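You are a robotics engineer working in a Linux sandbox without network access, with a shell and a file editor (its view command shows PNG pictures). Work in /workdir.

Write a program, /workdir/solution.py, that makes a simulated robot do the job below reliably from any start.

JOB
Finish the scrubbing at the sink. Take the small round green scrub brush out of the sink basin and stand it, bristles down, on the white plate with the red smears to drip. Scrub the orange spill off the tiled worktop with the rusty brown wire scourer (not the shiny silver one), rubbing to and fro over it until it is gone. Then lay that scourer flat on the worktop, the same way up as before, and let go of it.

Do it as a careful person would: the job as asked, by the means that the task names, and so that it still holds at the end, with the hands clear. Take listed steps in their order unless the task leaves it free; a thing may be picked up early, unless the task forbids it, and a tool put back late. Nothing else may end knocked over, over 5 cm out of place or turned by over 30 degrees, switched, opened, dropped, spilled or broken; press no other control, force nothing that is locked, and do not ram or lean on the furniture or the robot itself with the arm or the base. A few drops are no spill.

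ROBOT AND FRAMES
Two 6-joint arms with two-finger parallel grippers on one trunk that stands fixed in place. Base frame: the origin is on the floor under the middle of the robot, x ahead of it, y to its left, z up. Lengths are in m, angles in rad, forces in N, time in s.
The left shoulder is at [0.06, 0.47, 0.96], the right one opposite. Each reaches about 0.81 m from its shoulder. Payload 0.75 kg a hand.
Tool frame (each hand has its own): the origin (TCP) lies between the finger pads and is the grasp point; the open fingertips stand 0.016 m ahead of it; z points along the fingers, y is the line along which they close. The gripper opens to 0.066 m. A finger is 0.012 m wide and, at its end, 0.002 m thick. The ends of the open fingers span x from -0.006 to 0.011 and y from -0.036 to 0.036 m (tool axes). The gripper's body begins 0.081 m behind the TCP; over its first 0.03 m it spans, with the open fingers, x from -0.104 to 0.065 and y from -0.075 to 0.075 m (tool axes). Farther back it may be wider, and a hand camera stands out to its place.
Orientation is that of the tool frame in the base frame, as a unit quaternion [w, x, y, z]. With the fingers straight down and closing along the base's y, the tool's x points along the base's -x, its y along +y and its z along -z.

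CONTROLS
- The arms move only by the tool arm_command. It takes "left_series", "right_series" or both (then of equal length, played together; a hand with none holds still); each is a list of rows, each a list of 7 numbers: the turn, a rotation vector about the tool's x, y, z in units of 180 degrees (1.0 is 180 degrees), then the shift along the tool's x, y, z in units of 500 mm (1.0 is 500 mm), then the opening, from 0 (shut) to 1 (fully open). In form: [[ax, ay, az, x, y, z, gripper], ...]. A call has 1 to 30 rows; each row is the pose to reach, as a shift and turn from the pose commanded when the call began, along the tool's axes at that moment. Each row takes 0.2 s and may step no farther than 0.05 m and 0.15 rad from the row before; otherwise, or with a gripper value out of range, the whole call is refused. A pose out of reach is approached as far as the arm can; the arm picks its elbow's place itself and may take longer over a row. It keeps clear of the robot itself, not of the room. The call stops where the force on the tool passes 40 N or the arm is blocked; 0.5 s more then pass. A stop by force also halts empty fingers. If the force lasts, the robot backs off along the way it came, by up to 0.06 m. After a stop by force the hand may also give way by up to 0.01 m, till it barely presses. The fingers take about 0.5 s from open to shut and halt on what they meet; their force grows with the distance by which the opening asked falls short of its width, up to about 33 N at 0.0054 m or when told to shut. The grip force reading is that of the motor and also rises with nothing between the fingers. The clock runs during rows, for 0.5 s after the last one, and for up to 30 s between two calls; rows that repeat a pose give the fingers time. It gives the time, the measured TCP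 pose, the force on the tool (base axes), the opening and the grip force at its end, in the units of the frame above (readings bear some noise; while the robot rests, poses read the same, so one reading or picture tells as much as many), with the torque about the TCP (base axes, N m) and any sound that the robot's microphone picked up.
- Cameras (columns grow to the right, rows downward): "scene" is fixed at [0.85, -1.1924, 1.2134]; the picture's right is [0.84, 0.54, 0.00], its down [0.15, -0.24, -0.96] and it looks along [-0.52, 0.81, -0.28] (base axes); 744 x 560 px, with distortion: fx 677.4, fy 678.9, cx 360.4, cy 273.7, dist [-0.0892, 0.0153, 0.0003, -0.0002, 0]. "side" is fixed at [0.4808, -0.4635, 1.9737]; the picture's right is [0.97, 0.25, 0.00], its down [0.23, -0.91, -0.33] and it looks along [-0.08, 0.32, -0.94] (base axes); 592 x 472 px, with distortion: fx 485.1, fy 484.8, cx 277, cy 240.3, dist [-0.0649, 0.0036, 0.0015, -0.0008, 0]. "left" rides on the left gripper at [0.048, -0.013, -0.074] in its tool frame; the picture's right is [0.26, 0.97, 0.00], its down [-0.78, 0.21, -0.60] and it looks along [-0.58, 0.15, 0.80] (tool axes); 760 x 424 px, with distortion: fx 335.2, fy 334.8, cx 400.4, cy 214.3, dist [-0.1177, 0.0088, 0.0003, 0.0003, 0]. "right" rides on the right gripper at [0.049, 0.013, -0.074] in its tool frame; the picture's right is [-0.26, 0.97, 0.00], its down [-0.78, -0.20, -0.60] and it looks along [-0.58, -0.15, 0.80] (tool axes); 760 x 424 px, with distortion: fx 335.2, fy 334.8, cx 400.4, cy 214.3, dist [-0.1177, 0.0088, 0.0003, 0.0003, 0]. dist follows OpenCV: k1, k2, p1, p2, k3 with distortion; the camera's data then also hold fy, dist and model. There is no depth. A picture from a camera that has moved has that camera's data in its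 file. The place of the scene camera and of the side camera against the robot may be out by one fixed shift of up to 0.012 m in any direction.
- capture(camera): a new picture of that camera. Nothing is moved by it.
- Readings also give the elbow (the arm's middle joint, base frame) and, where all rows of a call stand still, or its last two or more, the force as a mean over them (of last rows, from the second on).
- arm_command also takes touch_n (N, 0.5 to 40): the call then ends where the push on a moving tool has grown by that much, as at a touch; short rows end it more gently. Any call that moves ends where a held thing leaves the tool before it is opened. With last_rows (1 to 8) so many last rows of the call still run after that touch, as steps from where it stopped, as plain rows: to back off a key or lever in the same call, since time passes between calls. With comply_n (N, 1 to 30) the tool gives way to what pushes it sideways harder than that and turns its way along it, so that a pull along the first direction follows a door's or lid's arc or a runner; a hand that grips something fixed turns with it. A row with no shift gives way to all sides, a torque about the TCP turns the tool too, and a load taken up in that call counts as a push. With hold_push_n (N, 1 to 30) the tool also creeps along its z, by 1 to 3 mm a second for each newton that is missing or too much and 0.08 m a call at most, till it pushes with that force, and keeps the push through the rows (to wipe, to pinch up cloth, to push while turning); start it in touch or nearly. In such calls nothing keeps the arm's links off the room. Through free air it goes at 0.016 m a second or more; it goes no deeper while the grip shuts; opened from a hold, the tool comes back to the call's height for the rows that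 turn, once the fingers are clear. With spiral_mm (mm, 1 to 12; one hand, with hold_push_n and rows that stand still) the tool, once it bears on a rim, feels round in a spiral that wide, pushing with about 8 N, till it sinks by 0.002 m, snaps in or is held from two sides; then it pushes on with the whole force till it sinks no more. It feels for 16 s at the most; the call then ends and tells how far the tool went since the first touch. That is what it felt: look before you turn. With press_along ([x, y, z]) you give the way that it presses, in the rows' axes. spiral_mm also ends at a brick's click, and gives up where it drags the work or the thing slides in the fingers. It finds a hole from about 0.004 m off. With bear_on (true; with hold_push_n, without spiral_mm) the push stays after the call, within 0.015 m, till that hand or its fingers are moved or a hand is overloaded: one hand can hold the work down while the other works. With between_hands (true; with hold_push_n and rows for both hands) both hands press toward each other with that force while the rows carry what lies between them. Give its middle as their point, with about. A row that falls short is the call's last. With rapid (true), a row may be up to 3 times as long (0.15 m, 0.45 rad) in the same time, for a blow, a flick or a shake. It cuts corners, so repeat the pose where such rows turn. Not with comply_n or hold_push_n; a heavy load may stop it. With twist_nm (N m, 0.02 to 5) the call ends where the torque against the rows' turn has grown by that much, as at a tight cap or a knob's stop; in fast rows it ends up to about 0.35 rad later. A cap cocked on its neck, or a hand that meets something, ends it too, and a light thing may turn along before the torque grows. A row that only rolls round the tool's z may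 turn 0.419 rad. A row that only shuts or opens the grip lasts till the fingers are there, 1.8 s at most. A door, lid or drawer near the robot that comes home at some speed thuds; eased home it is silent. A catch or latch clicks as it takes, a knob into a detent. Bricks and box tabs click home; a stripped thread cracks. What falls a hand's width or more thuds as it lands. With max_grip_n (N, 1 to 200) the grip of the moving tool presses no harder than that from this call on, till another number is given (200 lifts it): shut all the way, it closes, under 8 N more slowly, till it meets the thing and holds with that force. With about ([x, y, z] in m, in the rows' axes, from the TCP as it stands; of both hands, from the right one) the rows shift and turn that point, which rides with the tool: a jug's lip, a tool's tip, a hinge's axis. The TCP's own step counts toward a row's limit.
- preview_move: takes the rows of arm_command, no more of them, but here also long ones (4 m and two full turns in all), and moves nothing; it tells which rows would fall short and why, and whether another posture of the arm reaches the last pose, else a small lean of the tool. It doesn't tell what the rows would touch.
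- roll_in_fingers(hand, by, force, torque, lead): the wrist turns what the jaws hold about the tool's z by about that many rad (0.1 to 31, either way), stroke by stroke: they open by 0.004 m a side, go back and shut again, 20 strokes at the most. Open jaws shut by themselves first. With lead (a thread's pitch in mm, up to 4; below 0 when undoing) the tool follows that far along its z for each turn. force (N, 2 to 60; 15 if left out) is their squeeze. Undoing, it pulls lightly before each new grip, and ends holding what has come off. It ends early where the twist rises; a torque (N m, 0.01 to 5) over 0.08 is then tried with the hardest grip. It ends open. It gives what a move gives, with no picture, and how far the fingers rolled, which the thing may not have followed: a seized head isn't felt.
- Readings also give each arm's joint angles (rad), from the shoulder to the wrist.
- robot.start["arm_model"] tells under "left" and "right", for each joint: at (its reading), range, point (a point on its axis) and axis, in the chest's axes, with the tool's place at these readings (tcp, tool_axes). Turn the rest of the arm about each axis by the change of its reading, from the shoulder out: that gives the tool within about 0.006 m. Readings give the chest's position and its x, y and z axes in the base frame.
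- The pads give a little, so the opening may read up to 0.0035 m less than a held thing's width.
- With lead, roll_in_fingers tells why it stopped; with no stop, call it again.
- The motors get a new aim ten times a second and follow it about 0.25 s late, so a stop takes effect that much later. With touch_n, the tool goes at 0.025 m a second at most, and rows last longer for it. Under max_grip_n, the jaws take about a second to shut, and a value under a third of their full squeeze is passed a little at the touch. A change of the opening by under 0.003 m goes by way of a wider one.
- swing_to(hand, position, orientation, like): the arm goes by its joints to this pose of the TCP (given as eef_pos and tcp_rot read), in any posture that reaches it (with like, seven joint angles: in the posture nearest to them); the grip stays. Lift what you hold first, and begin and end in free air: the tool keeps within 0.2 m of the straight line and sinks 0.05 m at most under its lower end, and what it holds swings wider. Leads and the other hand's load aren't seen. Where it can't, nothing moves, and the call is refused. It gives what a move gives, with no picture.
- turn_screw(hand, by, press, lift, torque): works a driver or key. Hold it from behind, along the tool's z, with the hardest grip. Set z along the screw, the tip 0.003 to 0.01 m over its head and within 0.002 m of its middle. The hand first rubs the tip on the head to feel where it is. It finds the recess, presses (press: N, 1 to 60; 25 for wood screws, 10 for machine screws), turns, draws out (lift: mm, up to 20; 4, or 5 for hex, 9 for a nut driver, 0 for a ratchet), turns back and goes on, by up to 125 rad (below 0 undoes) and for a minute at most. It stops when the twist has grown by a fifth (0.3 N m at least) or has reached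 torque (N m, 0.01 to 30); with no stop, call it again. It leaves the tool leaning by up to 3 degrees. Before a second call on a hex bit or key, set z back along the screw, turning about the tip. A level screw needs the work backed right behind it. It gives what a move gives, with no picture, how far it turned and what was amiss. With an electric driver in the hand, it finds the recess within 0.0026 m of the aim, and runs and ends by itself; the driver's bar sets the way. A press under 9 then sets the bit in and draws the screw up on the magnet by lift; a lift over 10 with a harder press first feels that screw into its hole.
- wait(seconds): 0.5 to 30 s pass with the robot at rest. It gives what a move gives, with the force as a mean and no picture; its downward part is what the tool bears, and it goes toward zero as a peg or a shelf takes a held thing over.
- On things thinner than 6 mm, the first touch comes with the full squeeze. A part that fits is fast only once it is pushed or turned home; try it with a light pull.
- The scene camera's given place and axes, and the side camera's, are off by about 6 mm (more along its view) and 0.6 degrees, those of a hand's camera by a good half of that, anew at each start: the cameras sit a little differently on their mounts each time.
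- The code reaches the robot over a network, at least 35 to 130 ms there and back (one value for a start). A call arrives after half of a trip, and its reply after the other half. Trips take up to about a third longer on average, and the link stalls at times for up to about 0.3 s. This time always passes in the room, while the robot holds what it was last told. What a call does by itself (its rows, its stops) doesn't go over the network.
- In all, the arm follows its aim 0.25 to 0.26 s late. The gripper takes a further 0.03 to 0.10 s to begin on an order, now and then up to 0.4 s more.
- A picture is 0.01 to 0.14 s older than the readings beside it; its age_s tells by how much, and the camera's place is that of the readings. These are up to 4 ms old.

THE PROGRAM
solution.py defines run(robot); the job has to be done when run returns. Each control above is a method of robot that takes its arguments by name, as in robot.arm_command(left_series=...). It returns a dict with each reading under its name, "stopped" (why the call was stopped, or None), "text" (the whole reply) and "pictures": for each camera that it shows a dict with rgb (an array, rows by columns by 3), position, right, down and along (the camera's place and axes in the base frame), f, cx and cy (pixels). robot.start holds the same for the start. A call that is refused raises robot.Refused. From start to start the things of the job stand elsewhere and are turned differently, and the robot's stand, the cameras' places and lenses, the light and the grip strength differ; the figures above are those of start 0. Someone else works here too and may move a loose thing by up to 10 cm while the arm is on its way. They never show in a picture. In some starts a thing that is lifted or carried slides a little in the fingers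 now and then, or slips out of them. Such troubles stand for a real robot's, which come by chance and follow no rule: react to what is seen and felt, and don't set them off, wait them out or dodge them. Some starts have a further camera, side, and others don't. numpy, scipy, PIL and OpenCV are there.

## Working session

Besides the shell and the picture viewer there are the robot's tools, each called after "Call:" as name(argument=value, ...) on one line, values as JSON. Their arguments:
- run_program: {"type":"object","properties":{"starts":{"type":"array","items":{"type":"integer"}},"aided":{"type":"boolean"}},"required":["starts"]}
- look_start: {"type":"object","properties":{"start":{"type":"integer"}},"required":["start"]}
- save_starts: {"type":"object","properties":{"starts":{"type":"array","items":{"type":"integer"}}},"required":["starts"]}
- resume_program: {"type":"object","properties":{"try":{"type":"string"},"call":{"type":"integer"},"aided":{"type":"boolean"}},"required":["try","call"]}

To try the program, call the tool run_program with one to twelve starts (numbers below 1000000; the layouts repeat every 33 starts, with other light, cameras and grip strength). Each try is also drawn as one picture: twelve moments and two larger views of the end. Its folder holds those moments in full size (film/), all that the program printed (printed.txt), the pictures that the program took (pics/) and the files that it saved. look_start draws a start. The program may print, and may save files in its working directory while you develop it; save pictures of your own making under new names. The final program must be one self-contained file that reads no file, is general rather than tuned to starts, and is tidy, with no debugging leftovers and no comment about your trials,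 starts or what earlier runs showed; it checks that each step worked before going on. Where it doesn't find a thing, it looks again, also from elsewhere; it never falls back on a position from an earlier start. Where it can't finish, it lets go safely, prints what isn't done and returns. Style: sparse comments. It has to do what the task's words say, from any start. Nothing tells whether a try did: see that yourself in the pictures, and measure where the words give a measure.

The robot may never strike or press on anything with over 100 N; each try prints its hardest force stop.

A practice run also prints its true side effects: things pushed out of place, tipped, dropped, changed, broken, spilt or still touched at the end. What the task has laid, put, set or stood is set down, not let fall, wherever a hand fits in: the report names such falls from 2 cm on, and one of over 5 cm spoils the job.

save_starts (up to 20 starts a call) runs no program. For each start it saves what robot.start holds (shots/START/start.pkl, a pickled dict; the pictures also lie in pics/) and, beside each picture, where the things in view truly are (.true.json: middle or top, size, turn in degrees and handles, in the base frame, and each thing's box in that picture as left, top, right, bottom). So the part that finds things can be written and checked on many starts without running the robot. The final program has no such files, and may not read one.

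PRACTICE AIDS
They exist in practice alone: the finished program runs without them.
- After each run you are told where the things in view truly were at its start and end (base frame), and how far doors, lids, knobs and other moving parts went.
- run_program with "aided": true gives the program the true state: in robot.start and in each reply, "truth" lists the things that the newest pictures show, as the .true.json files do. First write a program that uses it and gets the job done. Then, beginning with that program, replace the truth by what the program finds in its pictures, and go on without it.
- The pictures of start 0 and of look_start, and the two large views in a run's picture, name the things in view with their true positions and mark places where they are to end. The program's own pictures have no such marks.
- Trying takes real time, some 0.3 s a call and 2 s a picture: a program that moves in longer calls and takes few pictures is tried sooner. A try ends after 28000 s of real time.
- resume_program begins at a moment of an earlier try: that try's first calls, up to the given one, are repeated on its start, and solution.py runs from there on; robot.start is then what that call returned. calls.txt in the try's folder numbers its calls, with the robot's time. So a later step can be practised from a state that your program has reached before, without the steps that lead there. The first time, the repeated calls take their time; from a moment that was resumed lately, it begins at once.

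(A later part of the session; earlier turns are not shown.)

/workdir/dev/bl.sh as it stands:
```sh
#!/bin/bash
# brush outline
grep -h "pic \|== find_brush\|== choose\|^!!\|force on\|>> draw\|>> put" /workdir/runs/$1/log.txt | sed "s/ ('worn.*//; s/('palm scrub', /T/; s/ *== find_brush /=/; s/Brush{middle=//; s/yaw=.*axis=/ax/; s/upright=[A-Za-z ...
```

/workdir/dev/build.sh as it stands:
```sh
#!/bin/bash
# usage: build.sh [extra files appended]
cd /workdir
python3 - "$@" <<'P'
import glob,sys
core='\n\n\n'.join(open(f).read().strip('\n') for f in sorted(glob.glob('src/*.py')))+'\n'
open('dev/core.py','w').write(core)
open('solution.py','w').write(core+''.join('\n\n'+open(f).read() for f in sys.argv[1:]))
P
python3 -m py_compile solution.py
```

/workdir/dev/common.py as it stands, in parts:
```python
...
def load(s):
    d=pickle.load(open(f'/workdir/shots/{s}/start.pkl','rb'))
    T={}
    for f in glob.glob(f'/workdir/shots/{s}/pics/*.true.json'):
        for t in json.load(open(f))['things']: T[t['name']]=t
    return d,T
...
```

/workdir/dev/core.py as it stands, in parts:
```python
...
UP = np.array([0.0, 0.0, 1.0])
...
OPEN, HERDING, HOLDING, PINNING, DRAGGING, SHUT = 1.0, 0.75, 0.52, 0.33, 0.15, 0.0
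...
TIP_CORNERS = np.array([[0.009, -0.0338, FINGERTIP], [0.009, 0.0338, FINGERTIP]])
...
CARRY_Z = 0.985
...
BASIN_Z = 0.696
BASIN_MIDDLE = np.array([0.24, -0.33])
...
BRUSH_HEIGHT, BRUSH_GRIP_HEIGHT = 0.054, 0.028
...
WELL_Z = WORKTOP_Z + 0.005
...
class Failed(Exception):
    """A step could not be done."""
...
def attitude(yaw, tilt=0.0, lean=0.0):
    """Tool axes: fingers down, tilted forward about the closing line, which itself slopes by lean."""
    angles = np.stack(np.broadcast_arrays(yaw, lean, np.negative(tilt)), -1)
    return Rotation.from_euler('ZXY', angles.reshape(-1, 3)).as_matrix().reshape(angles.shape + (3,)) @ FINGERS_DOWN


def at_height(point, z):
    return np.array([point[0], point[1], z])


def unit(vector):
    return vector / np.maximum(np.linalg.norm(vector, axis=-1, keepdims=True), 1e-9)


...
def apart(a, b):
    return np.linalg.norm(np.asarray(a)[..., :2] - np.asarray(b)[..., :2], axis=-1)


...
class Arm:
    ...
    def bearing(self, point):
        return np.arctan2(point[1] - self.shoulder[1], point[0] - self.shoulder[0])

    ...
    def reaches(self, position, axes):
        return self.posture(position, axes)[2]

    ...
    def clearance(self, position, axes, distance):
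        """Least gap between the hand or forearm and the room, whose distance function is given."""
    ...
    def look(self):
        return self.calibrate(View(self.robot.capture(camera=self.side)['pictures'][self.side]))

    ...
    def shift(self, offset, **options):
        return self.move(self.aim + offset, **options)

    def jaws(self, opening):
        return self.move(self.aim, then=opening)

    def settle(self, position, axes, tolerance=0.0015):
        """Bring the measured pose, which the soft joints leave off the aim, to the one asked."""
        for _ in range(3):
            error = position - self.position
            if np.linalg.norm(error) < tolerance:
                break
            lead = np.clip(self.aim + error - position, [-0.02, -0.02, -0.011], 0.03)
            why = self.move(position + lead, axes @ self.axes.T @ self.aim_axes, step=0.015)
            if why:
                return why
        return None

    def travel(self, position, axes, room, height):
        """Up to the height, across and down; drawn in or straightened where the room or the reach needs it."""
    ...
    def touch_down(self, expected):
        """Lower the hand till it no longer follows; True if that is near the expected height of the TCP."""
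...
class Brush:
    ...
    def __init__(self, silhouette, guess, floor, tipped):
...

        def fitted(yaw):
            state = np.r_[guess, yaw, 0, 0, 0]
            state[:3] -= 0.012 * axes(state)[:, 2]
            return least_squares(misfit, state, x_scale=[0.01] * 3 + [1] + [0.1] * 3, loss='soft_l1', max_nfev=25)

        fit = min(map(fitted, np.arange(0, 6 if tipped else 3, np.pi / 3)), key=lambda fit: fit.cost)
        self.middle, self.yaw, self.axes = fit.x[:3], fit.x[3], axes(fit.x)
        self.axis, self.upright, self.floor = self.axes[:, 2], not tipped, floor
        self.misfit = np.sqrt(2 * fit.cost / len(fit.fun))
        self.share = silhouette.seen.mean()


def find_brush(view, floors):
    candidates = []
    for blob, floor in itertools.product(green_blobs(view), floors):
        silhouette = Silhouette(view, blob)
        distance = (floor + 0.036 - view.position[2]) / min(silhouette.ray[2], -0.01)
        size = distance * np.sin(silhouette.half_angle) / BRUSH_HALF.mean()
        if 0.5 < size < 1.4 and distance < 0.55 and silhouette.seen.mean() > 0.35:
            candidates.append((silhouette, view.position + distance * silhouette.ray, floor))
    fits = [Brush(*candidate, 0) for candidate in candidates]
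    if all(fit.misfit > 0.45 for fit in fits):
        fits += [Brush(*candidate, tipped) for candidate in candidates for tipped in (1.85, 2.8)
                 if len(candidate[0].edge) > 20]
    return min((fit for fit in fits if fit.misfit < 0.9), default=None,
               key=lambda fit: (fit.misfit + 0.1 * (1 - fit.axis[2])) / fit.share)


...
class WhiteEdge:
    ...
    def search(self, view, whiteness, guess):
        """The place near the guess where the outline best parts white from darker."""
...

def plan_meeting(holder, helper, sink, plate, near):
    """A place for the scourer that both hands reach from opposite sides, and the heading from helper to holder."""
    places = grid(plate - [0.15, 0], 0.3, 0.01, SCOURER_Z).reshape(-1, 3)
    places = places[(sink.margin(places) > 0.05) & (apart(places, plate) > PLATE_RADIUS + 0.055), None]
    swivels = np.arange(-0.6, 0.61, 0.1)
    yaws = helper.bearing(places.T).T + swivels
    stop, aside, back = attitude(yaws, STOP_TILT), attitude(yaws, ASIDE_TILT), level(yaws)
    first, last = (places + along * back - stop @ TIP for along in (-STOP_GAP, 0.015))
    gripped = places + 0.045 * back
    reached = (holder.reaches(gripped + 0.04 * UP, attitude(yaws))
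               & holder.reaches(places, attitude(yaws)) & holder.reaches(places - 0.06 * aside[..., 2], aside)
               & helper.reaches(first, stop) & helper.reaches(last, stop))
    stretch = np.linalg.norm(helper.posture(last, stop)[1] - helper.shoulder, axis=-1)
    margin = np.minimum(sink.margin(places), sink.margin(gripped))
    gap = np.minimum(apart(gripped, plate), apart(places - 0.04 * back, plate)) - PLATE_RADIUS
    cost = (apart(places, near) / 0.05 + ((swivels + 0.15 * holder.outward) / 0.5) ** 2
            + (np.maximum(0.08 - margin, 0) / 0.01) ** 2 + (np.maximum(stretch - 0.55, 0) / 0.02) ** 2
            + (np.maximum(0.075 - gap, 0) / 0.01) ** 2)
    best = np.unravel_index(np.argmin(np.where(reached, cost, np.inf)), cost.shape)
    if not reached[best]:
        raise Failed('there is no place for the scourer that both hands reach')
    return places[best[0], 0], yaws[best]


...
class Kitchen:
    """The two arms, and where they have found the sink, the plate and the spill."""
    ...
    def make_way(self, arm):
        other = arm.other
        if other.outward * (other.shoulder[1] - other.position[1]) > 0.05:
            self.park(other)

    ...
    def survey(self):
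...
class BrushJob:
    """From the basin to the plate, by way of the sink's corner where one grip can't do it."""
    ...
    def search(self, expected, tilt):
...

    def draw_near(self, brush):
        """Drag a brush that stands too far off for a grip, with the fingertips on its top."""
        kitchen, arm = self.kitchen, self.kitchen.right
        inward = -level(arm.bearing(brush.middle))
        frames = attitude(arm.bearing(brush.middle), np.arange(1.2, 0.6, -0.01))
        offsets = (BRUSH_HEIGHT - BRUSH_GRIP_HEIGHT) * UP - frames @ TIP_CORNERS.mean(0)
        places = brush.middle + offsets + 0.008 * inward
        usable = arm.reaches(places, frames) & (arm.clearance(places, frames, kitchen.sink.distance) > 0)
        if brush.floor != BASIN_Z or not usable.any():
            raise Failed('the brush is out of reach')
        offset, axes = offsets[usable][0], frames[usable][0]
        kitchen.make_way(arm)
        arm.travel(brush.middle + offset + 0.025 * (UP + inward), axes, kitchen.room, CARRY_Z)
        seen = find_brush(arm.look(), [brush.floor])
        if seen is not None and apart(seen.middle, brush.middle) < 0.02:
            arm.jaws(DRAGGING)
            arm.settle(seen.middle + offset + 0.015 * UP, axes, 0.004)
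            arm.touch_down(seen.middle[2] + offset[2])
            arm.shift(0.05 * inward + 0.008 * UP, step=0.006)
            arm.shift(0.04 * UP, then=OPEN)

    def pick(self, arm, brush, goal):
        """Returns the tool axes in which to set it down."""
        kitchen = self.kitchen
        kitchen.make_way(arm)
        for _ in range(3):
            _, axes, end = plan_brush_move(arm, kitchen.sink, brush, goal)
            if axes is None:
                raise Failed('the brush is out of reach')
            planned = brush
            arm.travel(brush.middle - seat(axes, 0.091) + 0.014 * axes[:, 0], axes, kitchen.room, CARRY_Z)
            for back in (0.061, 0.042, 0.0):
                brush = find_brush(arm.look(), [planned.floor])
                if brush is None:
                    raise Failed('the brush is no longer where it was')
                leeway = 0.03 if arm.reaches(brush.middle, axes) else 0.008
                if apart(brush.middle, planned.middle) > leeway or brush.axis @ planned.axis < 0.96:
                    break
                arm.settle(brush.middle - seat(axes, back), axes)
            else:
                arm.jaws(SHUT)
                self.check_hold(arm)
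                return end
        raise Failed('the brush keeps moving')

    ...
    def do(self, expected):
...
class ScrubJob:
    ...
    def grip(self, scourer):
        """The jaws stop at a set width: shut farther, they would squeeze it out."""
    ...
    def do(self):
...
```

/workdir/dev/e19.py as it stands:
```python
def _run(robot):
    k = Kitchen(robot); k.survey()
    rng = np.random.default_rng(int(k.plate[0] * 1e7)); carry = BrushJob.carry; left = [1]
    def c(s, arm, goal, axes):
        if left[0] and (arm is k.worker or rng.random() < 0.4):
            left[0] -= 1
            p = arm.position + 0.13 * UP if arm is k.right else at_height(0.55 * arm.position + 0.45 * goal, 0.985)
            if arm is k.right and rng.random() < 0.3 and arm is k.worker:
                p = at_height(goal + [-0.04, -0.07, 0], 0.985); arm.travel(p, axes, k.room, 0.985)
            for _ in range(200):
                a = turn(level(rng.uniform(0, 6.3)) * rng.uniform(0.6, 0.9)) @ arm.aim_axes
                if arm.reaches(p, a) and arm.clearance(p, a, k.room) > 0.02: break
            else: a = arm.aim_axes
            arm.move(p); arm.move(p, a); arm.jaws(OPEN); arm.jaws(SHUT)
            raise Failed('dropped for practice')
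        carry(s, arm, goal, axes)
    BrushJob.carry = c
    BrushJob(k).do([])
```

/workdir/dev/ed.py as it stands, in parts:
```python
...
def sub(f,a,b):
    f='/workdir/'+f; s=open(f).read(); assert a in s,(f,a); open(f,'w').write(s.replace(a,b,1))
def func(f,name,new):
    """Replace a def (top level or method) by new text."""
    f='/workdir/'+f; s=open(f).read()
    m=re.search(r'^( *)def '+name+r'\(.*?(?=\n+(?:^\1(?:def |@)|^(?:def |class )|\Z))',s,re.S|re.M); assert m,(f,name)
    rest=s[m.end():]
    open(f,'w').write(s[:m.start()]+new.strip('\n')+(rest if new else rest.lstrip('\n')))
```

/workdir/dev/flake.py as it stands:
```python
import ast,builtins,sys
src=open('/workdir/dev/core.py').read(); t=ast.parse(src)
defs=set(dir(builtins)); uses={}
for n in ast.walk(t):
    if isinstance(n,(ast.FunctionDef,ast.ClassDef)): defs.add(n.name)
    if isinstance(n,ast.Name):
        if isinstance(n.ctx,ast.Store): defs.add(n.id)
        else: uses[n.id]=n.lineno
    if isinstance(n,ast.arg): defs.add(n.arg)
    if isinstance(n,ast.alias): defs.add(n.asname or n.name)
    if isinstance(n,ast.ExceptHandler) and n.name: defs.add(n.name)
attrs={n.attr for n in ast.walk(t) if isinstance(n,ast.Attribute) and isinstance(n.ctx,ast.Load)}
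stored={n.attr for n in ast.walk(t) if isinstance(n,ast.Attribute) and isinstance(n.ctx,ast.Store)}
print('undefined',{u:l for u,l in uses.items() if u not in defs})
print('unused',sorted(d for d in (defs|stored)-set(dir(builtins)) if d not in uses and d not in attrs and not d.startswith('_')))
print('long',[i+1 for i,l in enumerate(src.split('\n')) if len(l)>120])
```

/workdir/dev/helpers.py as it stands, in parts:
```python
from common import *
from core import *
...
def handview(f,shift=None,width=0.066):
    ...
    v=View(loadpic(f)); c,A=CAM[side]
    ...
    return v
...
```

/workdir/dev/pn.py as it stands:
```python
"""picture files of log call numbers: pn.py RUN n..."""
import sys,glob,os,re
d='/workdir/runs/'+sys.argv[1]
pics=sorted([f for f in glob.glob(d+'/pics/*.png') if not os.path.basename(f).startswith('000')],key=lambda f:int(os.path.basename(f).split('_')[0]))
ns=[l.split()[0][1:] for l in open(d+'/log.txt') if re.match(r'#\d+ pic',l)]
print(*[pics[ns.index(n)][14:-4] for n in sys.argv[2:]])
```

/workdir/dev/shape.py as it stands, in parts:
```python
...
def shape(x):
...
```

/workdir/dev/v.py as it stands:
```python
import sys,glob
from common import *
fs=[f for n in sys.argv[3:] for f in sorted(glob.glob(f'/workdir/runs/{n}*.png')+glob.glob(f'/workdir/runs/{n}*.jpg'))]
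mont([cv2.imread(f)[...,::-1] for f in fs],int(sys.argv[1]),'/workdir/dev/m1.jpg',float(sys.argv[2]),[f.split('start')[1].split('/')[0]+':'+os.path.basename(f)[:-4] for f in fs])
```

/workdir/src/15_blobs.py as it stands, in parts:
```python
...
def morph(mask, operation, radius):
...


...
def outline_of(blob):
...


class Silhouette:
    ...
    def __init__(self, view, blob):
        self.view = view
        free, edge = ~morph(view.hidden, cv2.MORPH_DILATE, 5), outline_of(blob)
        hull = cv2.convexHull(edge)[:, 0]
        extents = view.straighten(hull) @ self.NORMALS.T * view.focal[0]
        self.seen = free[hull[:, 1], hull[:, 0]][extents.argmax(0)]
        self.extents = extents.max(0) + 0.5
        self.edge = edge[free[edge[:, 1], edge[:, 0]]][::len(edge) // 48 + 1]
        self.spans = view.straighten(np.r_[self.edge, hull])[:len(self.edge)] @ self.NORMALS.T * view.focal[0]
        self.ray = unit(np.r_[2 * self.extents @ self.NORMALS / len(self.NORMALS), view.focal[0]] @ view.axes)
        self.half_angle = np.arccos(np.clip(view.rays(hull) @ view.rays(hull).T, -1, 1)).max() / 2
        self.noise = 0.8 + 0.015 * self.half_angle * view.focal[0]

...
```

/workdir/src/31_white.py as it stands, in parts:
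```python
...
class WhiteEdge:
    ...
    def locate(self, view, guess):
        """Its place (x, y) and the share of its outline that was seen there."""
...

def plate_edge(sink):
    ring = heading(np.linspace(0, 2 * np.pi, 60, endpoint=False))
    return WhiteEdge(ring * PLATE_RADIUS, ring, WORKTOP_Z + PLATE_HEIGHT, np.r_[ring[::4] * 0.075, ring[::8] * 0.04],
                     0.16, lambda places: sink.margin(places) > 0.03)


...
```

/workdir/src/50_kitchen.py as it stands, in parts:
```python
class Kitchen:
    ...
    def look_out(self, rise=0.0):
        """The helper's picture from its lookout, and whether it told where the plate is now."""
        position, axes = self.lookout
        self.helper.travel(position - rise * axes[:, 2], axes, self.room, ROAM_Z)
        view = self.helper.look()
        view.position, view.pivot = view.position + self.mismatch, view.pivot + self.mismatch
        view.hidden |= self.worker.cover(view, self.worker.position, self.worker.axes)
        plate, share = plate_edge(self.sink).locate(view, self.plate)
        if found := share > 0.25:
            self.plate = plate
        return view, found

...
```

View /workdir/dev/m1.jpg

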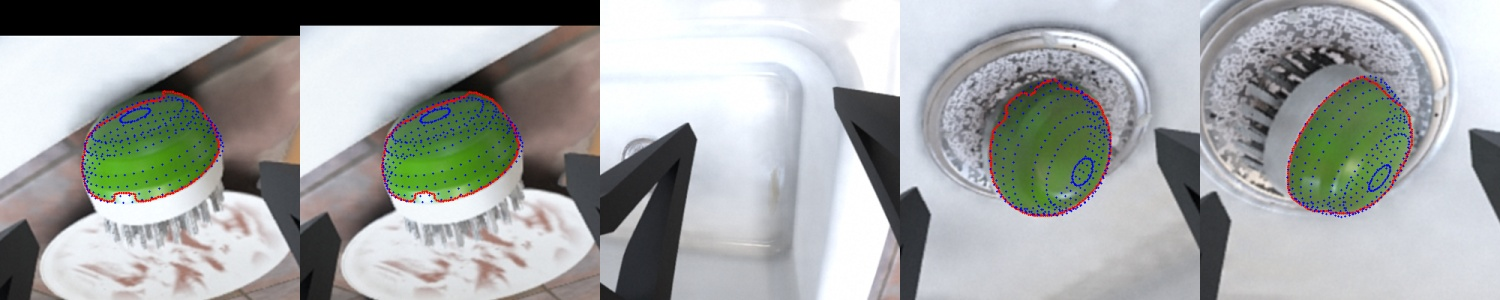

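```bash
cd /workdir/dev; cat > p.py <<'E'
from ed import *
B='src/60_brushjob.py'; P='src/40_plan.py'; R='src/30_brush.py'
sub(R,'for tipped in (1.85, 2.8)','for tipped in (0.8, 1.85, 2.8)')
sub(R,'if fit.misfit < 0.9)','if fit.misfit < 1.1)')
sub(R,'(fit.misfit + 0.1 * (1 - fit.axis[2])) / fit.share','(fit.misfit + 0.1 * np.sqrt(1 - fit.axis[2])) / fit.share')
sub(R,'self.axes[:, 2], not tipped, floor','self.axes[:, 2], self.axes[2, 2] > 0.93, floor')
sub(P,'def plan_meeting(','''def plan_drag(arm, sink, brush):
    """The tool's axes and its offset from the brush's middle with the fingertips on its top, and the way to drag."""
    swivel, tilt, lean = (values.ravel() for values in np.meshgrid(
        np.arange(-1.6, 1.61, 0.2), np.arange(-0.4, 1.2, 0.01), [-0.3, 0, 0.3]))
    axes = attitude(arm.bearing(brush.middle) + swivel, tilt, lean)
    toward = arm.shoulder if brush.upright else sink.corner + BASIN_MIDDLE - [0.08, 0]
    way = unit(at_height(toward, brush.middle[2]) - brush.middle)
    offsets = (BRUSH_HEIGHT - BRUSH_GRIP_HEIGHT) * UP - axes @ TIP_CORNERS.mean(0)
    places = brush.middle + offsets + 0.008 * way
    usable = arm.reaches(places, axes) & (arm.clearance(places, axes, sink.distance) > 0)
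    if brush.floor != BASIN_Z or not usable.any():
        raise Failed('the brush is out of reach')
    best = np.argmin(np.where(usable, np.abs(swivel) + 3 * np.abs(lean) - 0.1 * tilt, np.inf))
    return axes[best], offsets[best], way


def plan_meeting(''')
func(B,'draw_near','''
    def draw_near(self, brush):
        """Drag a brush that lies too far off or too near a wall for a grip."""
        kitchen, arm = self.kitchen, self.kitchen.right
        axes, offset, way = plan_drag(arm, kitchen.sink, brush)
        kitchen.make_way(arm)
        arm.travel(brush.middle + offset + 0.025 * (UP + way), axes, kitchen.room, CARRY_Z)
        seen = find_brush(arm.look(), [brush.floor]) or brush
        if apart(seen.middle, brush.middle) < 0.02:
            arm.jaws(DRAGGING)
            arm.settle(seen.middle + offset + 0.015 * UP, axes, 0.004)
            arm.touch_down(seen.middle[2] + offset[2])
            arm.shift(0.05 * way + 0.008 * UP, step=0.006)
            arm.shift(0.04 * UP, then=OPEN)
''')
sub(B,'''        for _ in range(3):
            _, axes, end''','''        for alignment in (0.96, 0.96, 0.8):
            _, axes, end''')
sub(B,'planned.axis < 0.96','planned.axis < alignment')
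E
python3 p.py; cat > e20.py <<'E'
def _run(robot):
    k = Kitchen(robot); k.survey(); BrushJob(k).do([])
E
./build.sh dev/dbg.py dev/e20.py; python3 flake.py; for s in 134 136 137 139; do grep -A3 ">> put" ../runs/075_start$s/log.txt | grep "^#" | cut -c1-6 | head -4 | tr '\n' ' '; echo; done
cat > q.py <<'E'
import pickle
from core import *
import helpers
from multiprocessing import Pool
R=pickle.load(open('gb.pkl','rb'))
def one(r):
    f,t,(a,b)=r
    if b is not None and b[2]<0.45 and b[3]: return
    n=find_brush(helpers.handview(f),(BASIN_Z,WELL_Z))
    if (n is None)!=(b is None) or (n is not None and (n.upright!=b[3] or n.axis@b[1]<0.97)): print(f[14:],t[14:56],b and (b[1].round(2),round(b[2],2)),n and (n.middle.round(3),n.axis.round(2),round(n.misfit,2)))
with Pool(2) as p: p.map(one,R)
E
OMP_NUM_THREADS=1 python3 q.py
```

```text
undefined {}
unused []
long []
#37 r  #38 r  #43 r  #44 r  
#34 r  #35 r  
#32 r  #33 r  
#22 r  #23 r  #44 r  #46 sw 
```

Call:
resume_program(try="075_start134", call=38, aided=true)

```text
start 134: the program ran to its end; ended at 476 s after 304 calls; force stops 0; side effects: none; picture: runs/076_start134/film.png
truly, at the start (base frame, m): palm scrub brush middle [0.7, -0.432, 0.723], turned 153.0 degrees; side plate middle [0.55, -0.08, 0.913], turned -90.0 degrees; worn rusty scourer middle [0.373, 0.2, 0.92], turned -106.0 degrees; tiled worktop top [0.62, 0.57, 0.903], turned -90.0 degrees; cereal bowl middle [0.6, 0.3, 0.937], turned -90.0 degrees; top drawer middle [0.552, 0.12, 0.767], slid to 0.0 (shut 0.0, open 0.64); dish brush middle [0.685, 0.075, 0.923], turned -86.0 degrees
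truly, at the end (base frame, m): palm scrub brush middle [0.427, -0.262, 0.942], turned -151.0 degrees; side plate middle [0.55, -0.08, 0.913], turned -90.0 degrees; worn rusty scourer middle [0.373, 0.2, 0.92], turned -106.0 degrees; tiled worktop top [0.62, 0.57, 0.903], turned -90.0 degrees; rubber sink stopper middle [0.37, 0.55, 0.917], turned -90.0 degrees; sponge middle [0.4, 0.75, 0.919]; cereal bowl middle [0.6, 0.3, 0.937], turned -90.0 degrees; dish brush middle [0.685, 0.075, 0.923], turned -86.0 degrees; steel scourer middle [0.78, -0.03, 0.92], turned -90.0 degrees
truly, parts that move: top drawer slides from 0 (shut) to 640 (open) mm: 0 at the start, 0 to 0 on the way, 0 at the end; cream cleanser flip lid turns from 0 (shut) to 150 (open) degrees: -0 at the start, -0 to -0 on the way, -0 at the end; tap spout turns from 0 (shut) to 55 (open) degrees: 0 at the start, 0 to 0 on the way, 0 at the end; temperature knob turns from 0 (shut) to 80 (open) degrees: -0 at the start, -0 to -0 on the way, -0 at the end; tap lever turns from 0 (shut) to 28 (open) degrees: 0 at the start, 0 to 0 on the way, 0 at the end; dispenser neck turns from 0 (shut) to 60 (open) degrees: 0 at the start, 0 to 0 on the way, 0 at the end; soap pump slides from 0 (shut) to 13 (open) mm: -0 at the start, -0 to -0 on the way, -0 at the end; left sink cupboard door turns from 0 (shut) to 88 (open) degrees: 0 at the start, 0 to 0 on the way, 0 at the end

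real 688 s; failures: ['the brush would not stand on the plate']
```

Call:
resume_program(try="075_start136", call=35, aided=true)

```text
start 136: the program ran to its end; ended at 261 s after 148 calls; force stops 0; side effects: brush tipped; picture: runs/077_start136/film.png
truly, at the start (base frame, m): palm scrub brush middle [0.526, -0.195, 0.723], turned -39.0 degrees; side plate middle [0.55, 0.22, 0.913], turned -90.0 degrees; worn rusty scourer middle [0.429, 0.398, 0.92], turned -95.0 degrees; dish brush middle [0.685, 0.375, 0.923], turned -86.0 degrees; cereal bowl middle [0.6, 0.6, 0.937], turned -90.0 degrees; top drawer middle [0.552, 0.42, 0.767], slid to 0.0 (shut 0.0, open 0.64)
truly, at the end (base frame, m): palm scrub brush middle [0.406, 0.116, 0.931], turned -11.0 degrees; side plate middle [0.55, 0.22, 0.913], turned -90.0 degrees; worn rusty scourer middle [0.429, 0.398, 0.92], turned -95.0 degrees; dish brush middle [0.685, 0.375, 0.923], turned -86.0 degrees; steel scourer middle [0.78, 0.27, 0.92], turned -90.0 degrees; top drawer middle [0.552, 0.42, 0.767], slid to 0.0 (shut 0.0, open 0.64)
truly, parts that move: top drawer slides from 0 (shut) to 640 (open) mm: 0 at the start, 0 to 0 on the way, 0 at the end; cream cleanser flip lid turns from 0 (shut) to 150 (open) degrees: -0 at the start, -0 to -0 on the way, -0 at the end; tap spout turns from 0 (shut) to 55 (open) degrees: 0 at the start, 0 to 0 on the way, 0 at the end; temperature knob turns from 0 (shut) to 80 (open) degrees: -0 at the start, -0 to -0 on the way, -0 at the end; tap lever turns from 0 (shut) to 28 (open) degrees: 0 at the start, 0 to 0 on the way, 0 at the end; soap pump slides from 0 (shut) to 13 (open) mm: -0 at the start, -0 to -0 on the way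, -0 at the end; left sink cupboard door turns from 0 (shut) to 88 (open) degrees: 0 at the start, 0 to 0 on the way, 0 at the end; right sink cupboard door turns from 0 (shut) to 108 (open) degrees: 0 at the start, 0 to 0 on the way, 0 at the end
Trying again: the brush is no longer where it was.
Trying again: the brush is no longer where it was.
Trying again: the brush is no longer where it was.
Trying again: the brush is no longer where it was.
Trying again: the brush is no longer where it was.
Trying again: the brush is no longer where it was.
Trying again: the brush is no longer where it was.
Trying again: the brush is no longer where it was.
Trying again: the brush is no longer where it was.

real 331 s; failures: ['the brush is no longer where it was', 'the brush would not stand on the plate']
```

Call:
resume_program(try="075_start137", call=33, aided=true)

```text
start 137: the program ran to its end; ended at 296 s after 150 calls; force stops 0; side effects: brush tipped; brush was dropped, not set down; picture: runs/078_start137/film.png
truly, at the start (base frame, m): palm scrub brush middle [0.57, -0.289, 0.723], turned 79.0 degrees; side plate middle [0.6, 0.17, 0.913], turned -90.0 degrees; worn rusty scourer middle [0.404, 0.294, 0.92], turned -165.0 degrees; tiled worktop top [0.67, 0.82, 0.903], turned -90.0 degrees; dish brush middle [0.735, 0.325, 0.923], turned -86.0 degrees; top drawer middle [0.602, 0.37, 0.767], slid to 0.0 (shut 0.0, open 0.64)
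truly, at the end (base frame, m): palm scrub brush middle [0.543, -0.104, 0.723], turned 170.0 degrees; side plate middle [0.6, 0.17, 0.913], turned -90.0 degrees; worn rusty scourer middle [0.404, 0.294, 0.92], turned -165.0 degrees; mesh sink strainer middle [0.683, -0.319, 0.683], turned -90.0 degrees; cereal bowl middle [0.65, 0.55, 0.937], turned -90.0 degrees; rubber sink stopper middle [0.42, 0.8, 0.917], turned -90.0 degrees; top drawer middle [0.602, 0.37, 0.767], slid to 0.0 (shut 0.0, open 0.64)
truly, parts that move: top drawer slides from 0 (shut) to 640 (open) mm: 0 at the start, 0 to 0 on the way, 0 at the end; cream cleanser flip lid turns from 0 (shut) to 150 (open) degrees: -0 at the start, -0 to -0 on the way, -0 at the end; tap spout turns from 0 (shut) to 55 (open) degrees: 0 at the start, 0 to 0 on the way, 0 at the end; temperature knob turns from 0 (shut) to 80 (open) degrees: -0 at the start, -0 to -0 on the way, -0 at the end; tap lever turns from 0 (shut) to 28 (open) degrees: 0 at the start, 0 to 0 on the way, 0 at the end; soap pump slides from 0 (shut) to 13 (open) mm: -0 at the start, -0 to -0 on the way, -0 at the end; right sink cupboard door turns from 0 (shut) to 108 (open) degrees: 0 at the start, 0 to 0 on the way, 0 at the end; left sink cupboard door turns from 0 (shut) to 88 (open) degrees: 0 at the start, 0 to 0 on the way, 0 at the end

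real 363 s; failures: ['the brush would not stand on the plate']
```

Call:
resume_program(try="075_start139", call=47, aided=true)

```text
start 139: the program ran to its end; ended at 390 s after 142 calls; force stops 0; side effects: brush tipped; brush was dropped, not set down; picture: runs/079_start139/film.png
truly, at the start (base frame, m): palm scrub brush middle [0.605, -0.372, 0.723], turned -90.0 degrees; side plate middle [0.55, -0.08, 0.913], turned -90.0 degrees; worn rusty scourer middle [0.437, 0.12, 0.92], turned 115.0 degrees; tiled worktop top [0.62, 0.57, 0.903], turned -90.0 degrees; top drawer middle [0.552, 0.12, 0.767], slid to 0.0 (shut 0.0, open 0.64); cereal bowl middle [0.6, 0.3, 0.937], turned -90.0 degrees; dish brush middle [0.685, 0.075, 0.923], turned -86.0 degrees
truly, at the end (base frame, m): palm scrub brush middle [0.63, -0.563, 0.713], turned 93.0 degrees; side plate middle [0.55, -0.08, 0.913], turned -90.0 degrees; worn rusty scourer middle [0.437, 0.12, 0.92], turned 115.0 degrees; tiled worktop top [0.62, 0.57, 0.903], turned -90.0 degrees; mesh sink strainer middle [0.633, -0.569, 0.683], turned -89.0 degrees; rubber sink stopper middle [0.37, 0.55, 0.917], turned -90.0 degrees; temperature knob middle [0.87, -0.613, 1.018], turned to -0.0 degrees (shut 0.0, open 80.0); tap lever middle [0.875, -0.623, 1.05], turned to 0.0 degrees (shut 0.0, open 28.0); soap pump middle [0.866, -0.755, 0.961], slid to -0.0 (shut 0.0, open 0.013); sponge middle [0.4, 0.75, 0.919]; cereal bowl middle [0.6, 0.3, 0.937], turned -90.0 degrees; tap spout middle [0.76, -0.55, 1.256], turned to 0.0 degrees (shut 0.0, open 55.0)
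truly, parts that move: top drawer slides from 0 (shut) to 640 (open) mm: 0 at the start, 0 to 0 on the way, 0 at the end; cream cleanser flip lid turns from 0 (shut) to 150 (open) degrees: -0 at the start, -0 to -0 on the way, -0 at the end; tap spout turns from 0 (shut) to 55 (open) degrees: 0 at the start, 0 to 0 on the way, 0 at the end; temperature knob turns from 0 (shut) to 80 (open) degrees: -0 at the start, -0 to -0 on the way, -0 at the end; tap lever turns from 0 (shut) to 28 (open) degrees: 0 at the start, 0 to 0 on the way, 0 at the end; left sink cupboard door turns from 0 (shut) to 88 (open) degrees: 0 at the start, 0 to 0 on the way, 0 at the end; dispenser neck turns from 0 (shut) to 60 (open) degrees: 0 at the start, 0 to 0 on the way, 0 at the end; soap pump slides from 0 (shut) to 13 (open) mm: -0 at the start, -0 to -0 on the way, -0 at the end
Trying again: the brush keeps moving.
Trying again: the brush keeps moving.
Trying again: the brush keeps moving.
Trying again: the brush keeps moving.
Trying again: the brush keeps moving.
Trying again: the brush keeps moving.
Trying again: the brush keeps moving.
Trying again: the brush keeps moving.
Trying again: the brush keeps moving.
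Trying again: the brush keeps moving.
Trying again: the brush keeps moving.

real 610 s; failures: ['the brush keeps moving', 'the brush would not stand on the plate']
```

```bash
cd /workdir/dev; grep -h "plan_brush_move\|== choose" ../runs/076_start134/log.txt | head -14 | cut -c1-100; echo; ./bl.sh 077_start136 8 30; grep -h "plan_brush_move\|== choose" ../runs/077_start136/log.txt | sed -n 16,22p | cut -c1-100;  ./bl.sh 078_start137 8 24;  ./bl.sh 079_start139 8 18
```

```text
   == plan_brush_move (7.358, <y71 t30 l0>, <y162 t-47 l-0>)
   == plan_brush_move (inf, None, None)
   == plan_brush_move (7.358, <y71 t30 l0>, <y92 t-47 l-0>)
   == choose (right, [0.5529, -0.0658, 0.908])
   == plan_brush_move (7.358, <y71 t30 l0>, <y162 t-47 l-0>)
   == plan_brush_move (inf, None, None)
   == plan_brush_move (0.3407, <y98 t25 l0>, <y28 t25 l0>)
   == choose (right, [0.425, -0.2617, 0.915])
   == plan_brush_move (0.3407, <y98 t25 l0>, <y28 t25 l0>)
   == plan_brush_move (inf, None, None)
   == plan_brush_move (0.005878, <y30 t15 l0>, <y30 t15 l0>)
   == choose (right, [0.425, -0.2617, 0.915])
   == plan_brush_move (0.005878, <y30 t15 l0>, <y30 t15 l0>)
   == plan_brush_move (inf, None, None)

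#14 scene
#16 right =[.479 -.147 .722] ax[-.886 .039 -.461] m.508 s1}
   == choose (None None)
>> draw_near [.479 -.147 .722] ax[-.886 .039 -.461] m.508 s1}
#18 right =None
#29 right T[.508 -.177 .724] 38.0 92) =[.510 -.179 .723] ax[-.595 .802 -.04] m.254 s1}
   == choose (right [.409 .117 .903])
#32 right =[.509 -.168 .724] ax[-.617 .786 -.008] m.300 s1}
#34 right =[.508 -.172 .724] ax[-.620 .784 -.018] m.348 s1}
#38 right =[.508 -.173 .724] ax[-.617 .786 -.015] m.354 s1}
>> put right
#59 left T[.406 .116 .931] -11.0 92) =[.404 .117 .927] ax[.180 .979 -.094] m.585 s1}
   == choose (left [.546 .217 .908])
#61 left =[.405 .114 .932] ax[.171 .983 -.065] m.253 s1}
#65 left =None
!!k the brush is no longer where it was
>> put left
#69 left =[.405 .116 .928] ax[.183 .977 -.103] m.609 s1}
   == choose (left [.546 .217 .908])
#71 left =[.405 .115 .932] ax[.174 .982 -.064] m.248 s1}
#75 left =None
!!k the brush is no longer where it was
>> put left

   == plan_brush_move (7.368, <y-101 t20 l0>, <y-116 t-47 l-0>)
   == plan_brush_move (7.368, <y-101 t20 l0>, <y19 t-47 l-0>)
   == plan_brush_move (inf, None, None)
   == choose (left, [0.5467, 0.2175, 0.908])
   == plan_brush_move (7.368, <y-101 t20 l0>, <y-116 t-47 l-0>)
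   == plan_brush_move (7.368, <y-101 t20 l-0>, <y-116 t-47 l-0>)
   == plan_brush_move (7.368, <y-101 t20 l-0>, <y-111 t-47 l-0>)
#14 right =[.604 -.105 .707] ax[-.058 -.998 .008] m.585 s1}
   == choose (None None)
>> draw_near [.604 -.105 .707] ax[-.058 -.998 .008] m.585 s1}
#16 right =[.598 -.110 .722] ax[-.069 -.993 -.089] m.926 s.513}
#28 right T[.595 -.123 .725] -117.0 119) =[.597 -.125 .720] ax[-.085 -.837 -.539] m.529 s1}
   == choose (None None)
>> draw_near [.597 -.125 .720] ax[-.085 -.837 -.539] m.529 s1}
#30 right =[.594 -.126 .720] ax[-.085 -.866 -.491] m.363 s.465}
#42 right T[.56 -.12 .723] 167.0 117) =[.558 -.125 .722] ax[-.347 -.801 -.486] m.358 s1}
   == choose (None None)
>> draw_near [.558 -.125 .722] ax[-.347 -.801 -.486] m.358 s1}
#44 right =[.561 -.122 .717] ax[-.355 -.8 -.483] m.677 s.791}
#54 right T[.543 -.105 .724] 175.0 92) =[.544 -.106 .722] ax[-.057 -.995 -.075] m.255 s1}
   == choose (None None)
>> draw_near [.544 -.106 .722] ax[-.057 -.995 -.075] m.255 s1}
#56 right =[.545 -.102 .720] ax[-.108 -.984 -.135] m.724 s.576}
#65 right T[.551 -.103 .724] 172.0 92) =[.551 -.103 .722] ax[-.16 -.985 -.064] m.336 s1}

#14 right =[.632 -.558 .711] ax[-.614 -.289 .733] m.417 s1}
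   == choose (right [.658 -.654 .696])
#16 right =[.632 -.568 .712] ax[-.035 .576 .816] m.682 s1}
#19 right =[.625 -.556 .713] ax[.610 .254 .750] m.703 s1}
#22 right =[.631 -.569 .713] ax[-.012 .576 .816] m.625 s1}
!!k the brush keeps moving
>> put right
#26 right =[.633 -.559 .709] ax[-.577 -.283 .765] m.425 s1}
   == choose (right [.658 -.654 .696])
#28 right =[.633 -.568 .711] ax[-.023 .565 .824] m.673 s1}
#31 right =[.626 -.558 .711] ax[.401 .119 .908] m.726 s1}
```

```bash
cd /workdir/dev; awk '/>> centre_over_plate/{f=1} f&&/>> choose/{exit} f' ../runs/076_start134/log.txt | grep "locate\|pic\|>> carry\|is_done\|!!" | cut -c1-110; python3 bf.py 077_start136:61,65; cp m1.jpg m2.jpg; python3 v.py 2 0.6 $(python3 pn.py 077_start136 65) $(python3 pn.py 075_start132 61); python3 -c "
import cv2,numpy as np
a=cv2.imread('m1.jpg');b=cv2.imread('m2.jpg');b=cv2.resize(b,(2*a.shape[0],a.shape[0]));cv2.imwrite('m1.jpg',np.hstack([b,a]))"
```

```text
#33 pic left ('palm scrub', [0.557, -0.073, 0.961], -84.0, 15) ('worn rusty', [0.373, 0.2, 0.92], -106.0, 0)
   == locate ([0.4269, 0.0971], 0.3)
>> carry right [0.4269, 0.0971, 0.908] <y162 t-47 l-0>
#39 pic left ('palm scrub', [0.409, 0.03, 0.944], -84.0, 15) ('worn rusty', [0.373, 0.2, 0.92], -106.0, 0)
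   == locate ([0.484, 0.1673], 0.2667)
>> carry right [0.484, 0.1673, 0.908] <y162 t-47 l-0>
#45 pic left ('palm scrub', [0.431, 0.025, 0.936], -83.0, 15) ('worn rusty', [0.373, 0.2, 0.92], -106.0, 0)
   == locate ([0.4814, 0.1659], 0.3167)
>> carry right [0.4814, 0.1659, 0.908] <y162 t-47 l-0>
#57 pic right ('palm scrub', [0.428, 0.024, 0.93], -77.0, 0) ('worn rusty', [0.373, 0.2, 0.92], -106.0, 0)
>> is_done Brush{middle=[0.4295, 0.0281, 0.9262] yaw=1.79 axes=<y103 t-180 l-0> axis=[-0.0007, -0.0016, 1.0] u
   == is_done False
136 61 size 0.94 seen 1.00 [-0.6, 0.65, 0.47] m2.27 [-0.54, -0.07, 0.84] m2.48 [-0.69, 0.72, -0.07] m0.34 [0.52, -0.56, -0.65] m2.14
136 65 size 0.94 seen 1.00 [-0.18, 0.2, 0.96] m3.28 [-0.69, 0.72, -0.06] m0.49 [-0.69, 0.72, -0.06] m0.34 [0.18, -0.18, -0.97] m2.25
```

View /workdir/dev/m1.jpg

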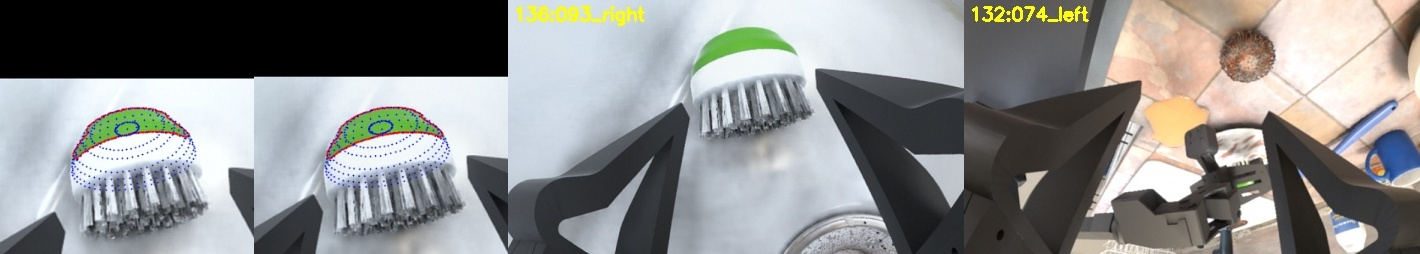

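```bash
cd /workdir/dev; sed -i 's|pics\[ns.index(n)\]|pics[ns.index(n)-len(ns)]|' pn.py; python3 - <<'E'
import glob,re,numpy as np
S=[];J=[]
for f in sorted(glob.glob('/workdir/runs/0[4-7]*/log.txt')):
    L=open(f).read().split('\n'); prev=None; sw=False
    for l in L:
        if '>> seek_white' in l: sw=True
        m=re.search(r'== (locate|seek_white) \((\[.*?\]), (\S+)\)',l)
        if m:
            p=np.array(eval(m[2]))
            if m[1]=='seek_white': sw=False; prev=p if p[0]>0.47 else None
            elif not sw and prev is not None:
                s=float(m[3]); d=np.linalg.norm(p-prev)
                if d>0.04: J.append((f[14:-8],round(d,2),s))
                else: S.append(s)
                if s>0.25: prev=p
print(len(S),np.percentile(S,[0,1,5,25,50])); print([(a[:3]+a[9:],float(b),c) for a,b,c in J])
E
python3 bf.py 077_start136:61,65
```

```text
414 [0.       0.1667   0.3167   0.437475 0.54165 ]
[('040127', 0.18, 0.2), ('044120', 0.17, 0.2333), ('044120', 0.18, 0.1667), ('044130', 0.17, 0.1), ('052120', 0.17, 0.2333), ('052134', 0.17, 0.1667), ('072145', 0.18, 0.1833), ('072150', 0.07, 0.1), ('075132', 0.17, 0.1833), ('076134', 0.21, 0.3), ('076134', 0.09, 0.2667)]
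136 61 size 0.92 seen 1.00 [-0.01, -0.01, 1.0] m1.22 [-0.04, -0.15, 0.99] m0.99 [0.16, 0.98, -0.08] m0.24 [0.09, 0.13, -0.99] m1.50
136 65 size 0.89 seen 1.00 [-0.02, -0.03, 1.0] m1.30 [-0.08, -0.16, 0.98] m1.32 [0.2, 0.98, -0.04] m1.18 [-0.1, -0.19, -0.98] m1.98
```

View /workdir/dev/m1.jpg

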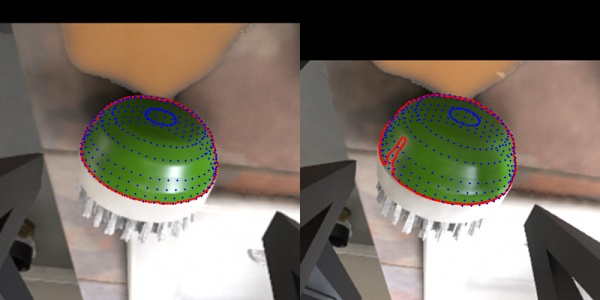

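```bash
cd /workdir/dev; cat > p.py <<'E'
from ed import *
B='src/60_brushjob.py'; P='src/40_plan.py'; R='src/30_brush.py'; K='src/50_kitchen.py'; W='src/31_white.py'
sub('src/15_blobs.py','''        free, edge = ~morph(view.hidden, cv2.MORPH_DILATE, 5), outline_of(blob)
''','''        free = ~morph(view.hidden, cv2.MORPH_DILATE, 5)
        edge = outline_of(morph(blob, cv2.MORPH_CLOSE, min(0.1 * np.sqrt(blob.sum()), 15)))
''')
sub(K,'''plate_edge(self.sink).locate(view, self.plate)
        if found := share > 0.25:''','''plate_edge(self.sink, 0.104).locate(view, self.plate)
        if found := share > 0.23 + apart(plate, self.plate):''')
sub(W,'def plate_edge(sink):','def plate_edge(sink, reach=0.16):')
sub(W,'                     0.16, lambda','                     reach, lambda')
sub(B,'(0.96, 0.96, 0.8)','(0.96, 0.96, 0.5)')
E
python3 p.py; ./build.sh dev/dbg.py dev/e19.py; python3 flake.py; python3 bf.py 077_start136:61,65 075_start134:42; OMP_NUM_THREADS=1 python3 q.py
```

```text
undefined {}
unused []
long []
136 61 size 0.92 seen 1.00 [-0.01, -0.01, 1.0] m1.22 [-0.04, -0.15, 0.99] m0.99 [0.16, 0.98, -0.08] m0.24 [0.09, 0.13, -0.99] m1.50
136 65 size 0.89 seen 1.00 [-0.02, -0.03, 1.0] m1.30 [-0.07, -0.19, 0.98] m1.02 [0.17, 0.98, -0.08] m0.31 [0.13, 0.09, -0.99] m1.63
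134 42 size 0.83 seen 1.00 [-0.15, 0.16, 0.98] m1.50 [-0.03, 0.35, 0.93] m1.14 [-0.2, -0.92, -0.33] m0.88 [0.09, -0.1, -0.99] m1.75
```

```bash
cd /workdir/dev; ./build.sh dev/dbg.py
```

```text
(no output)
```

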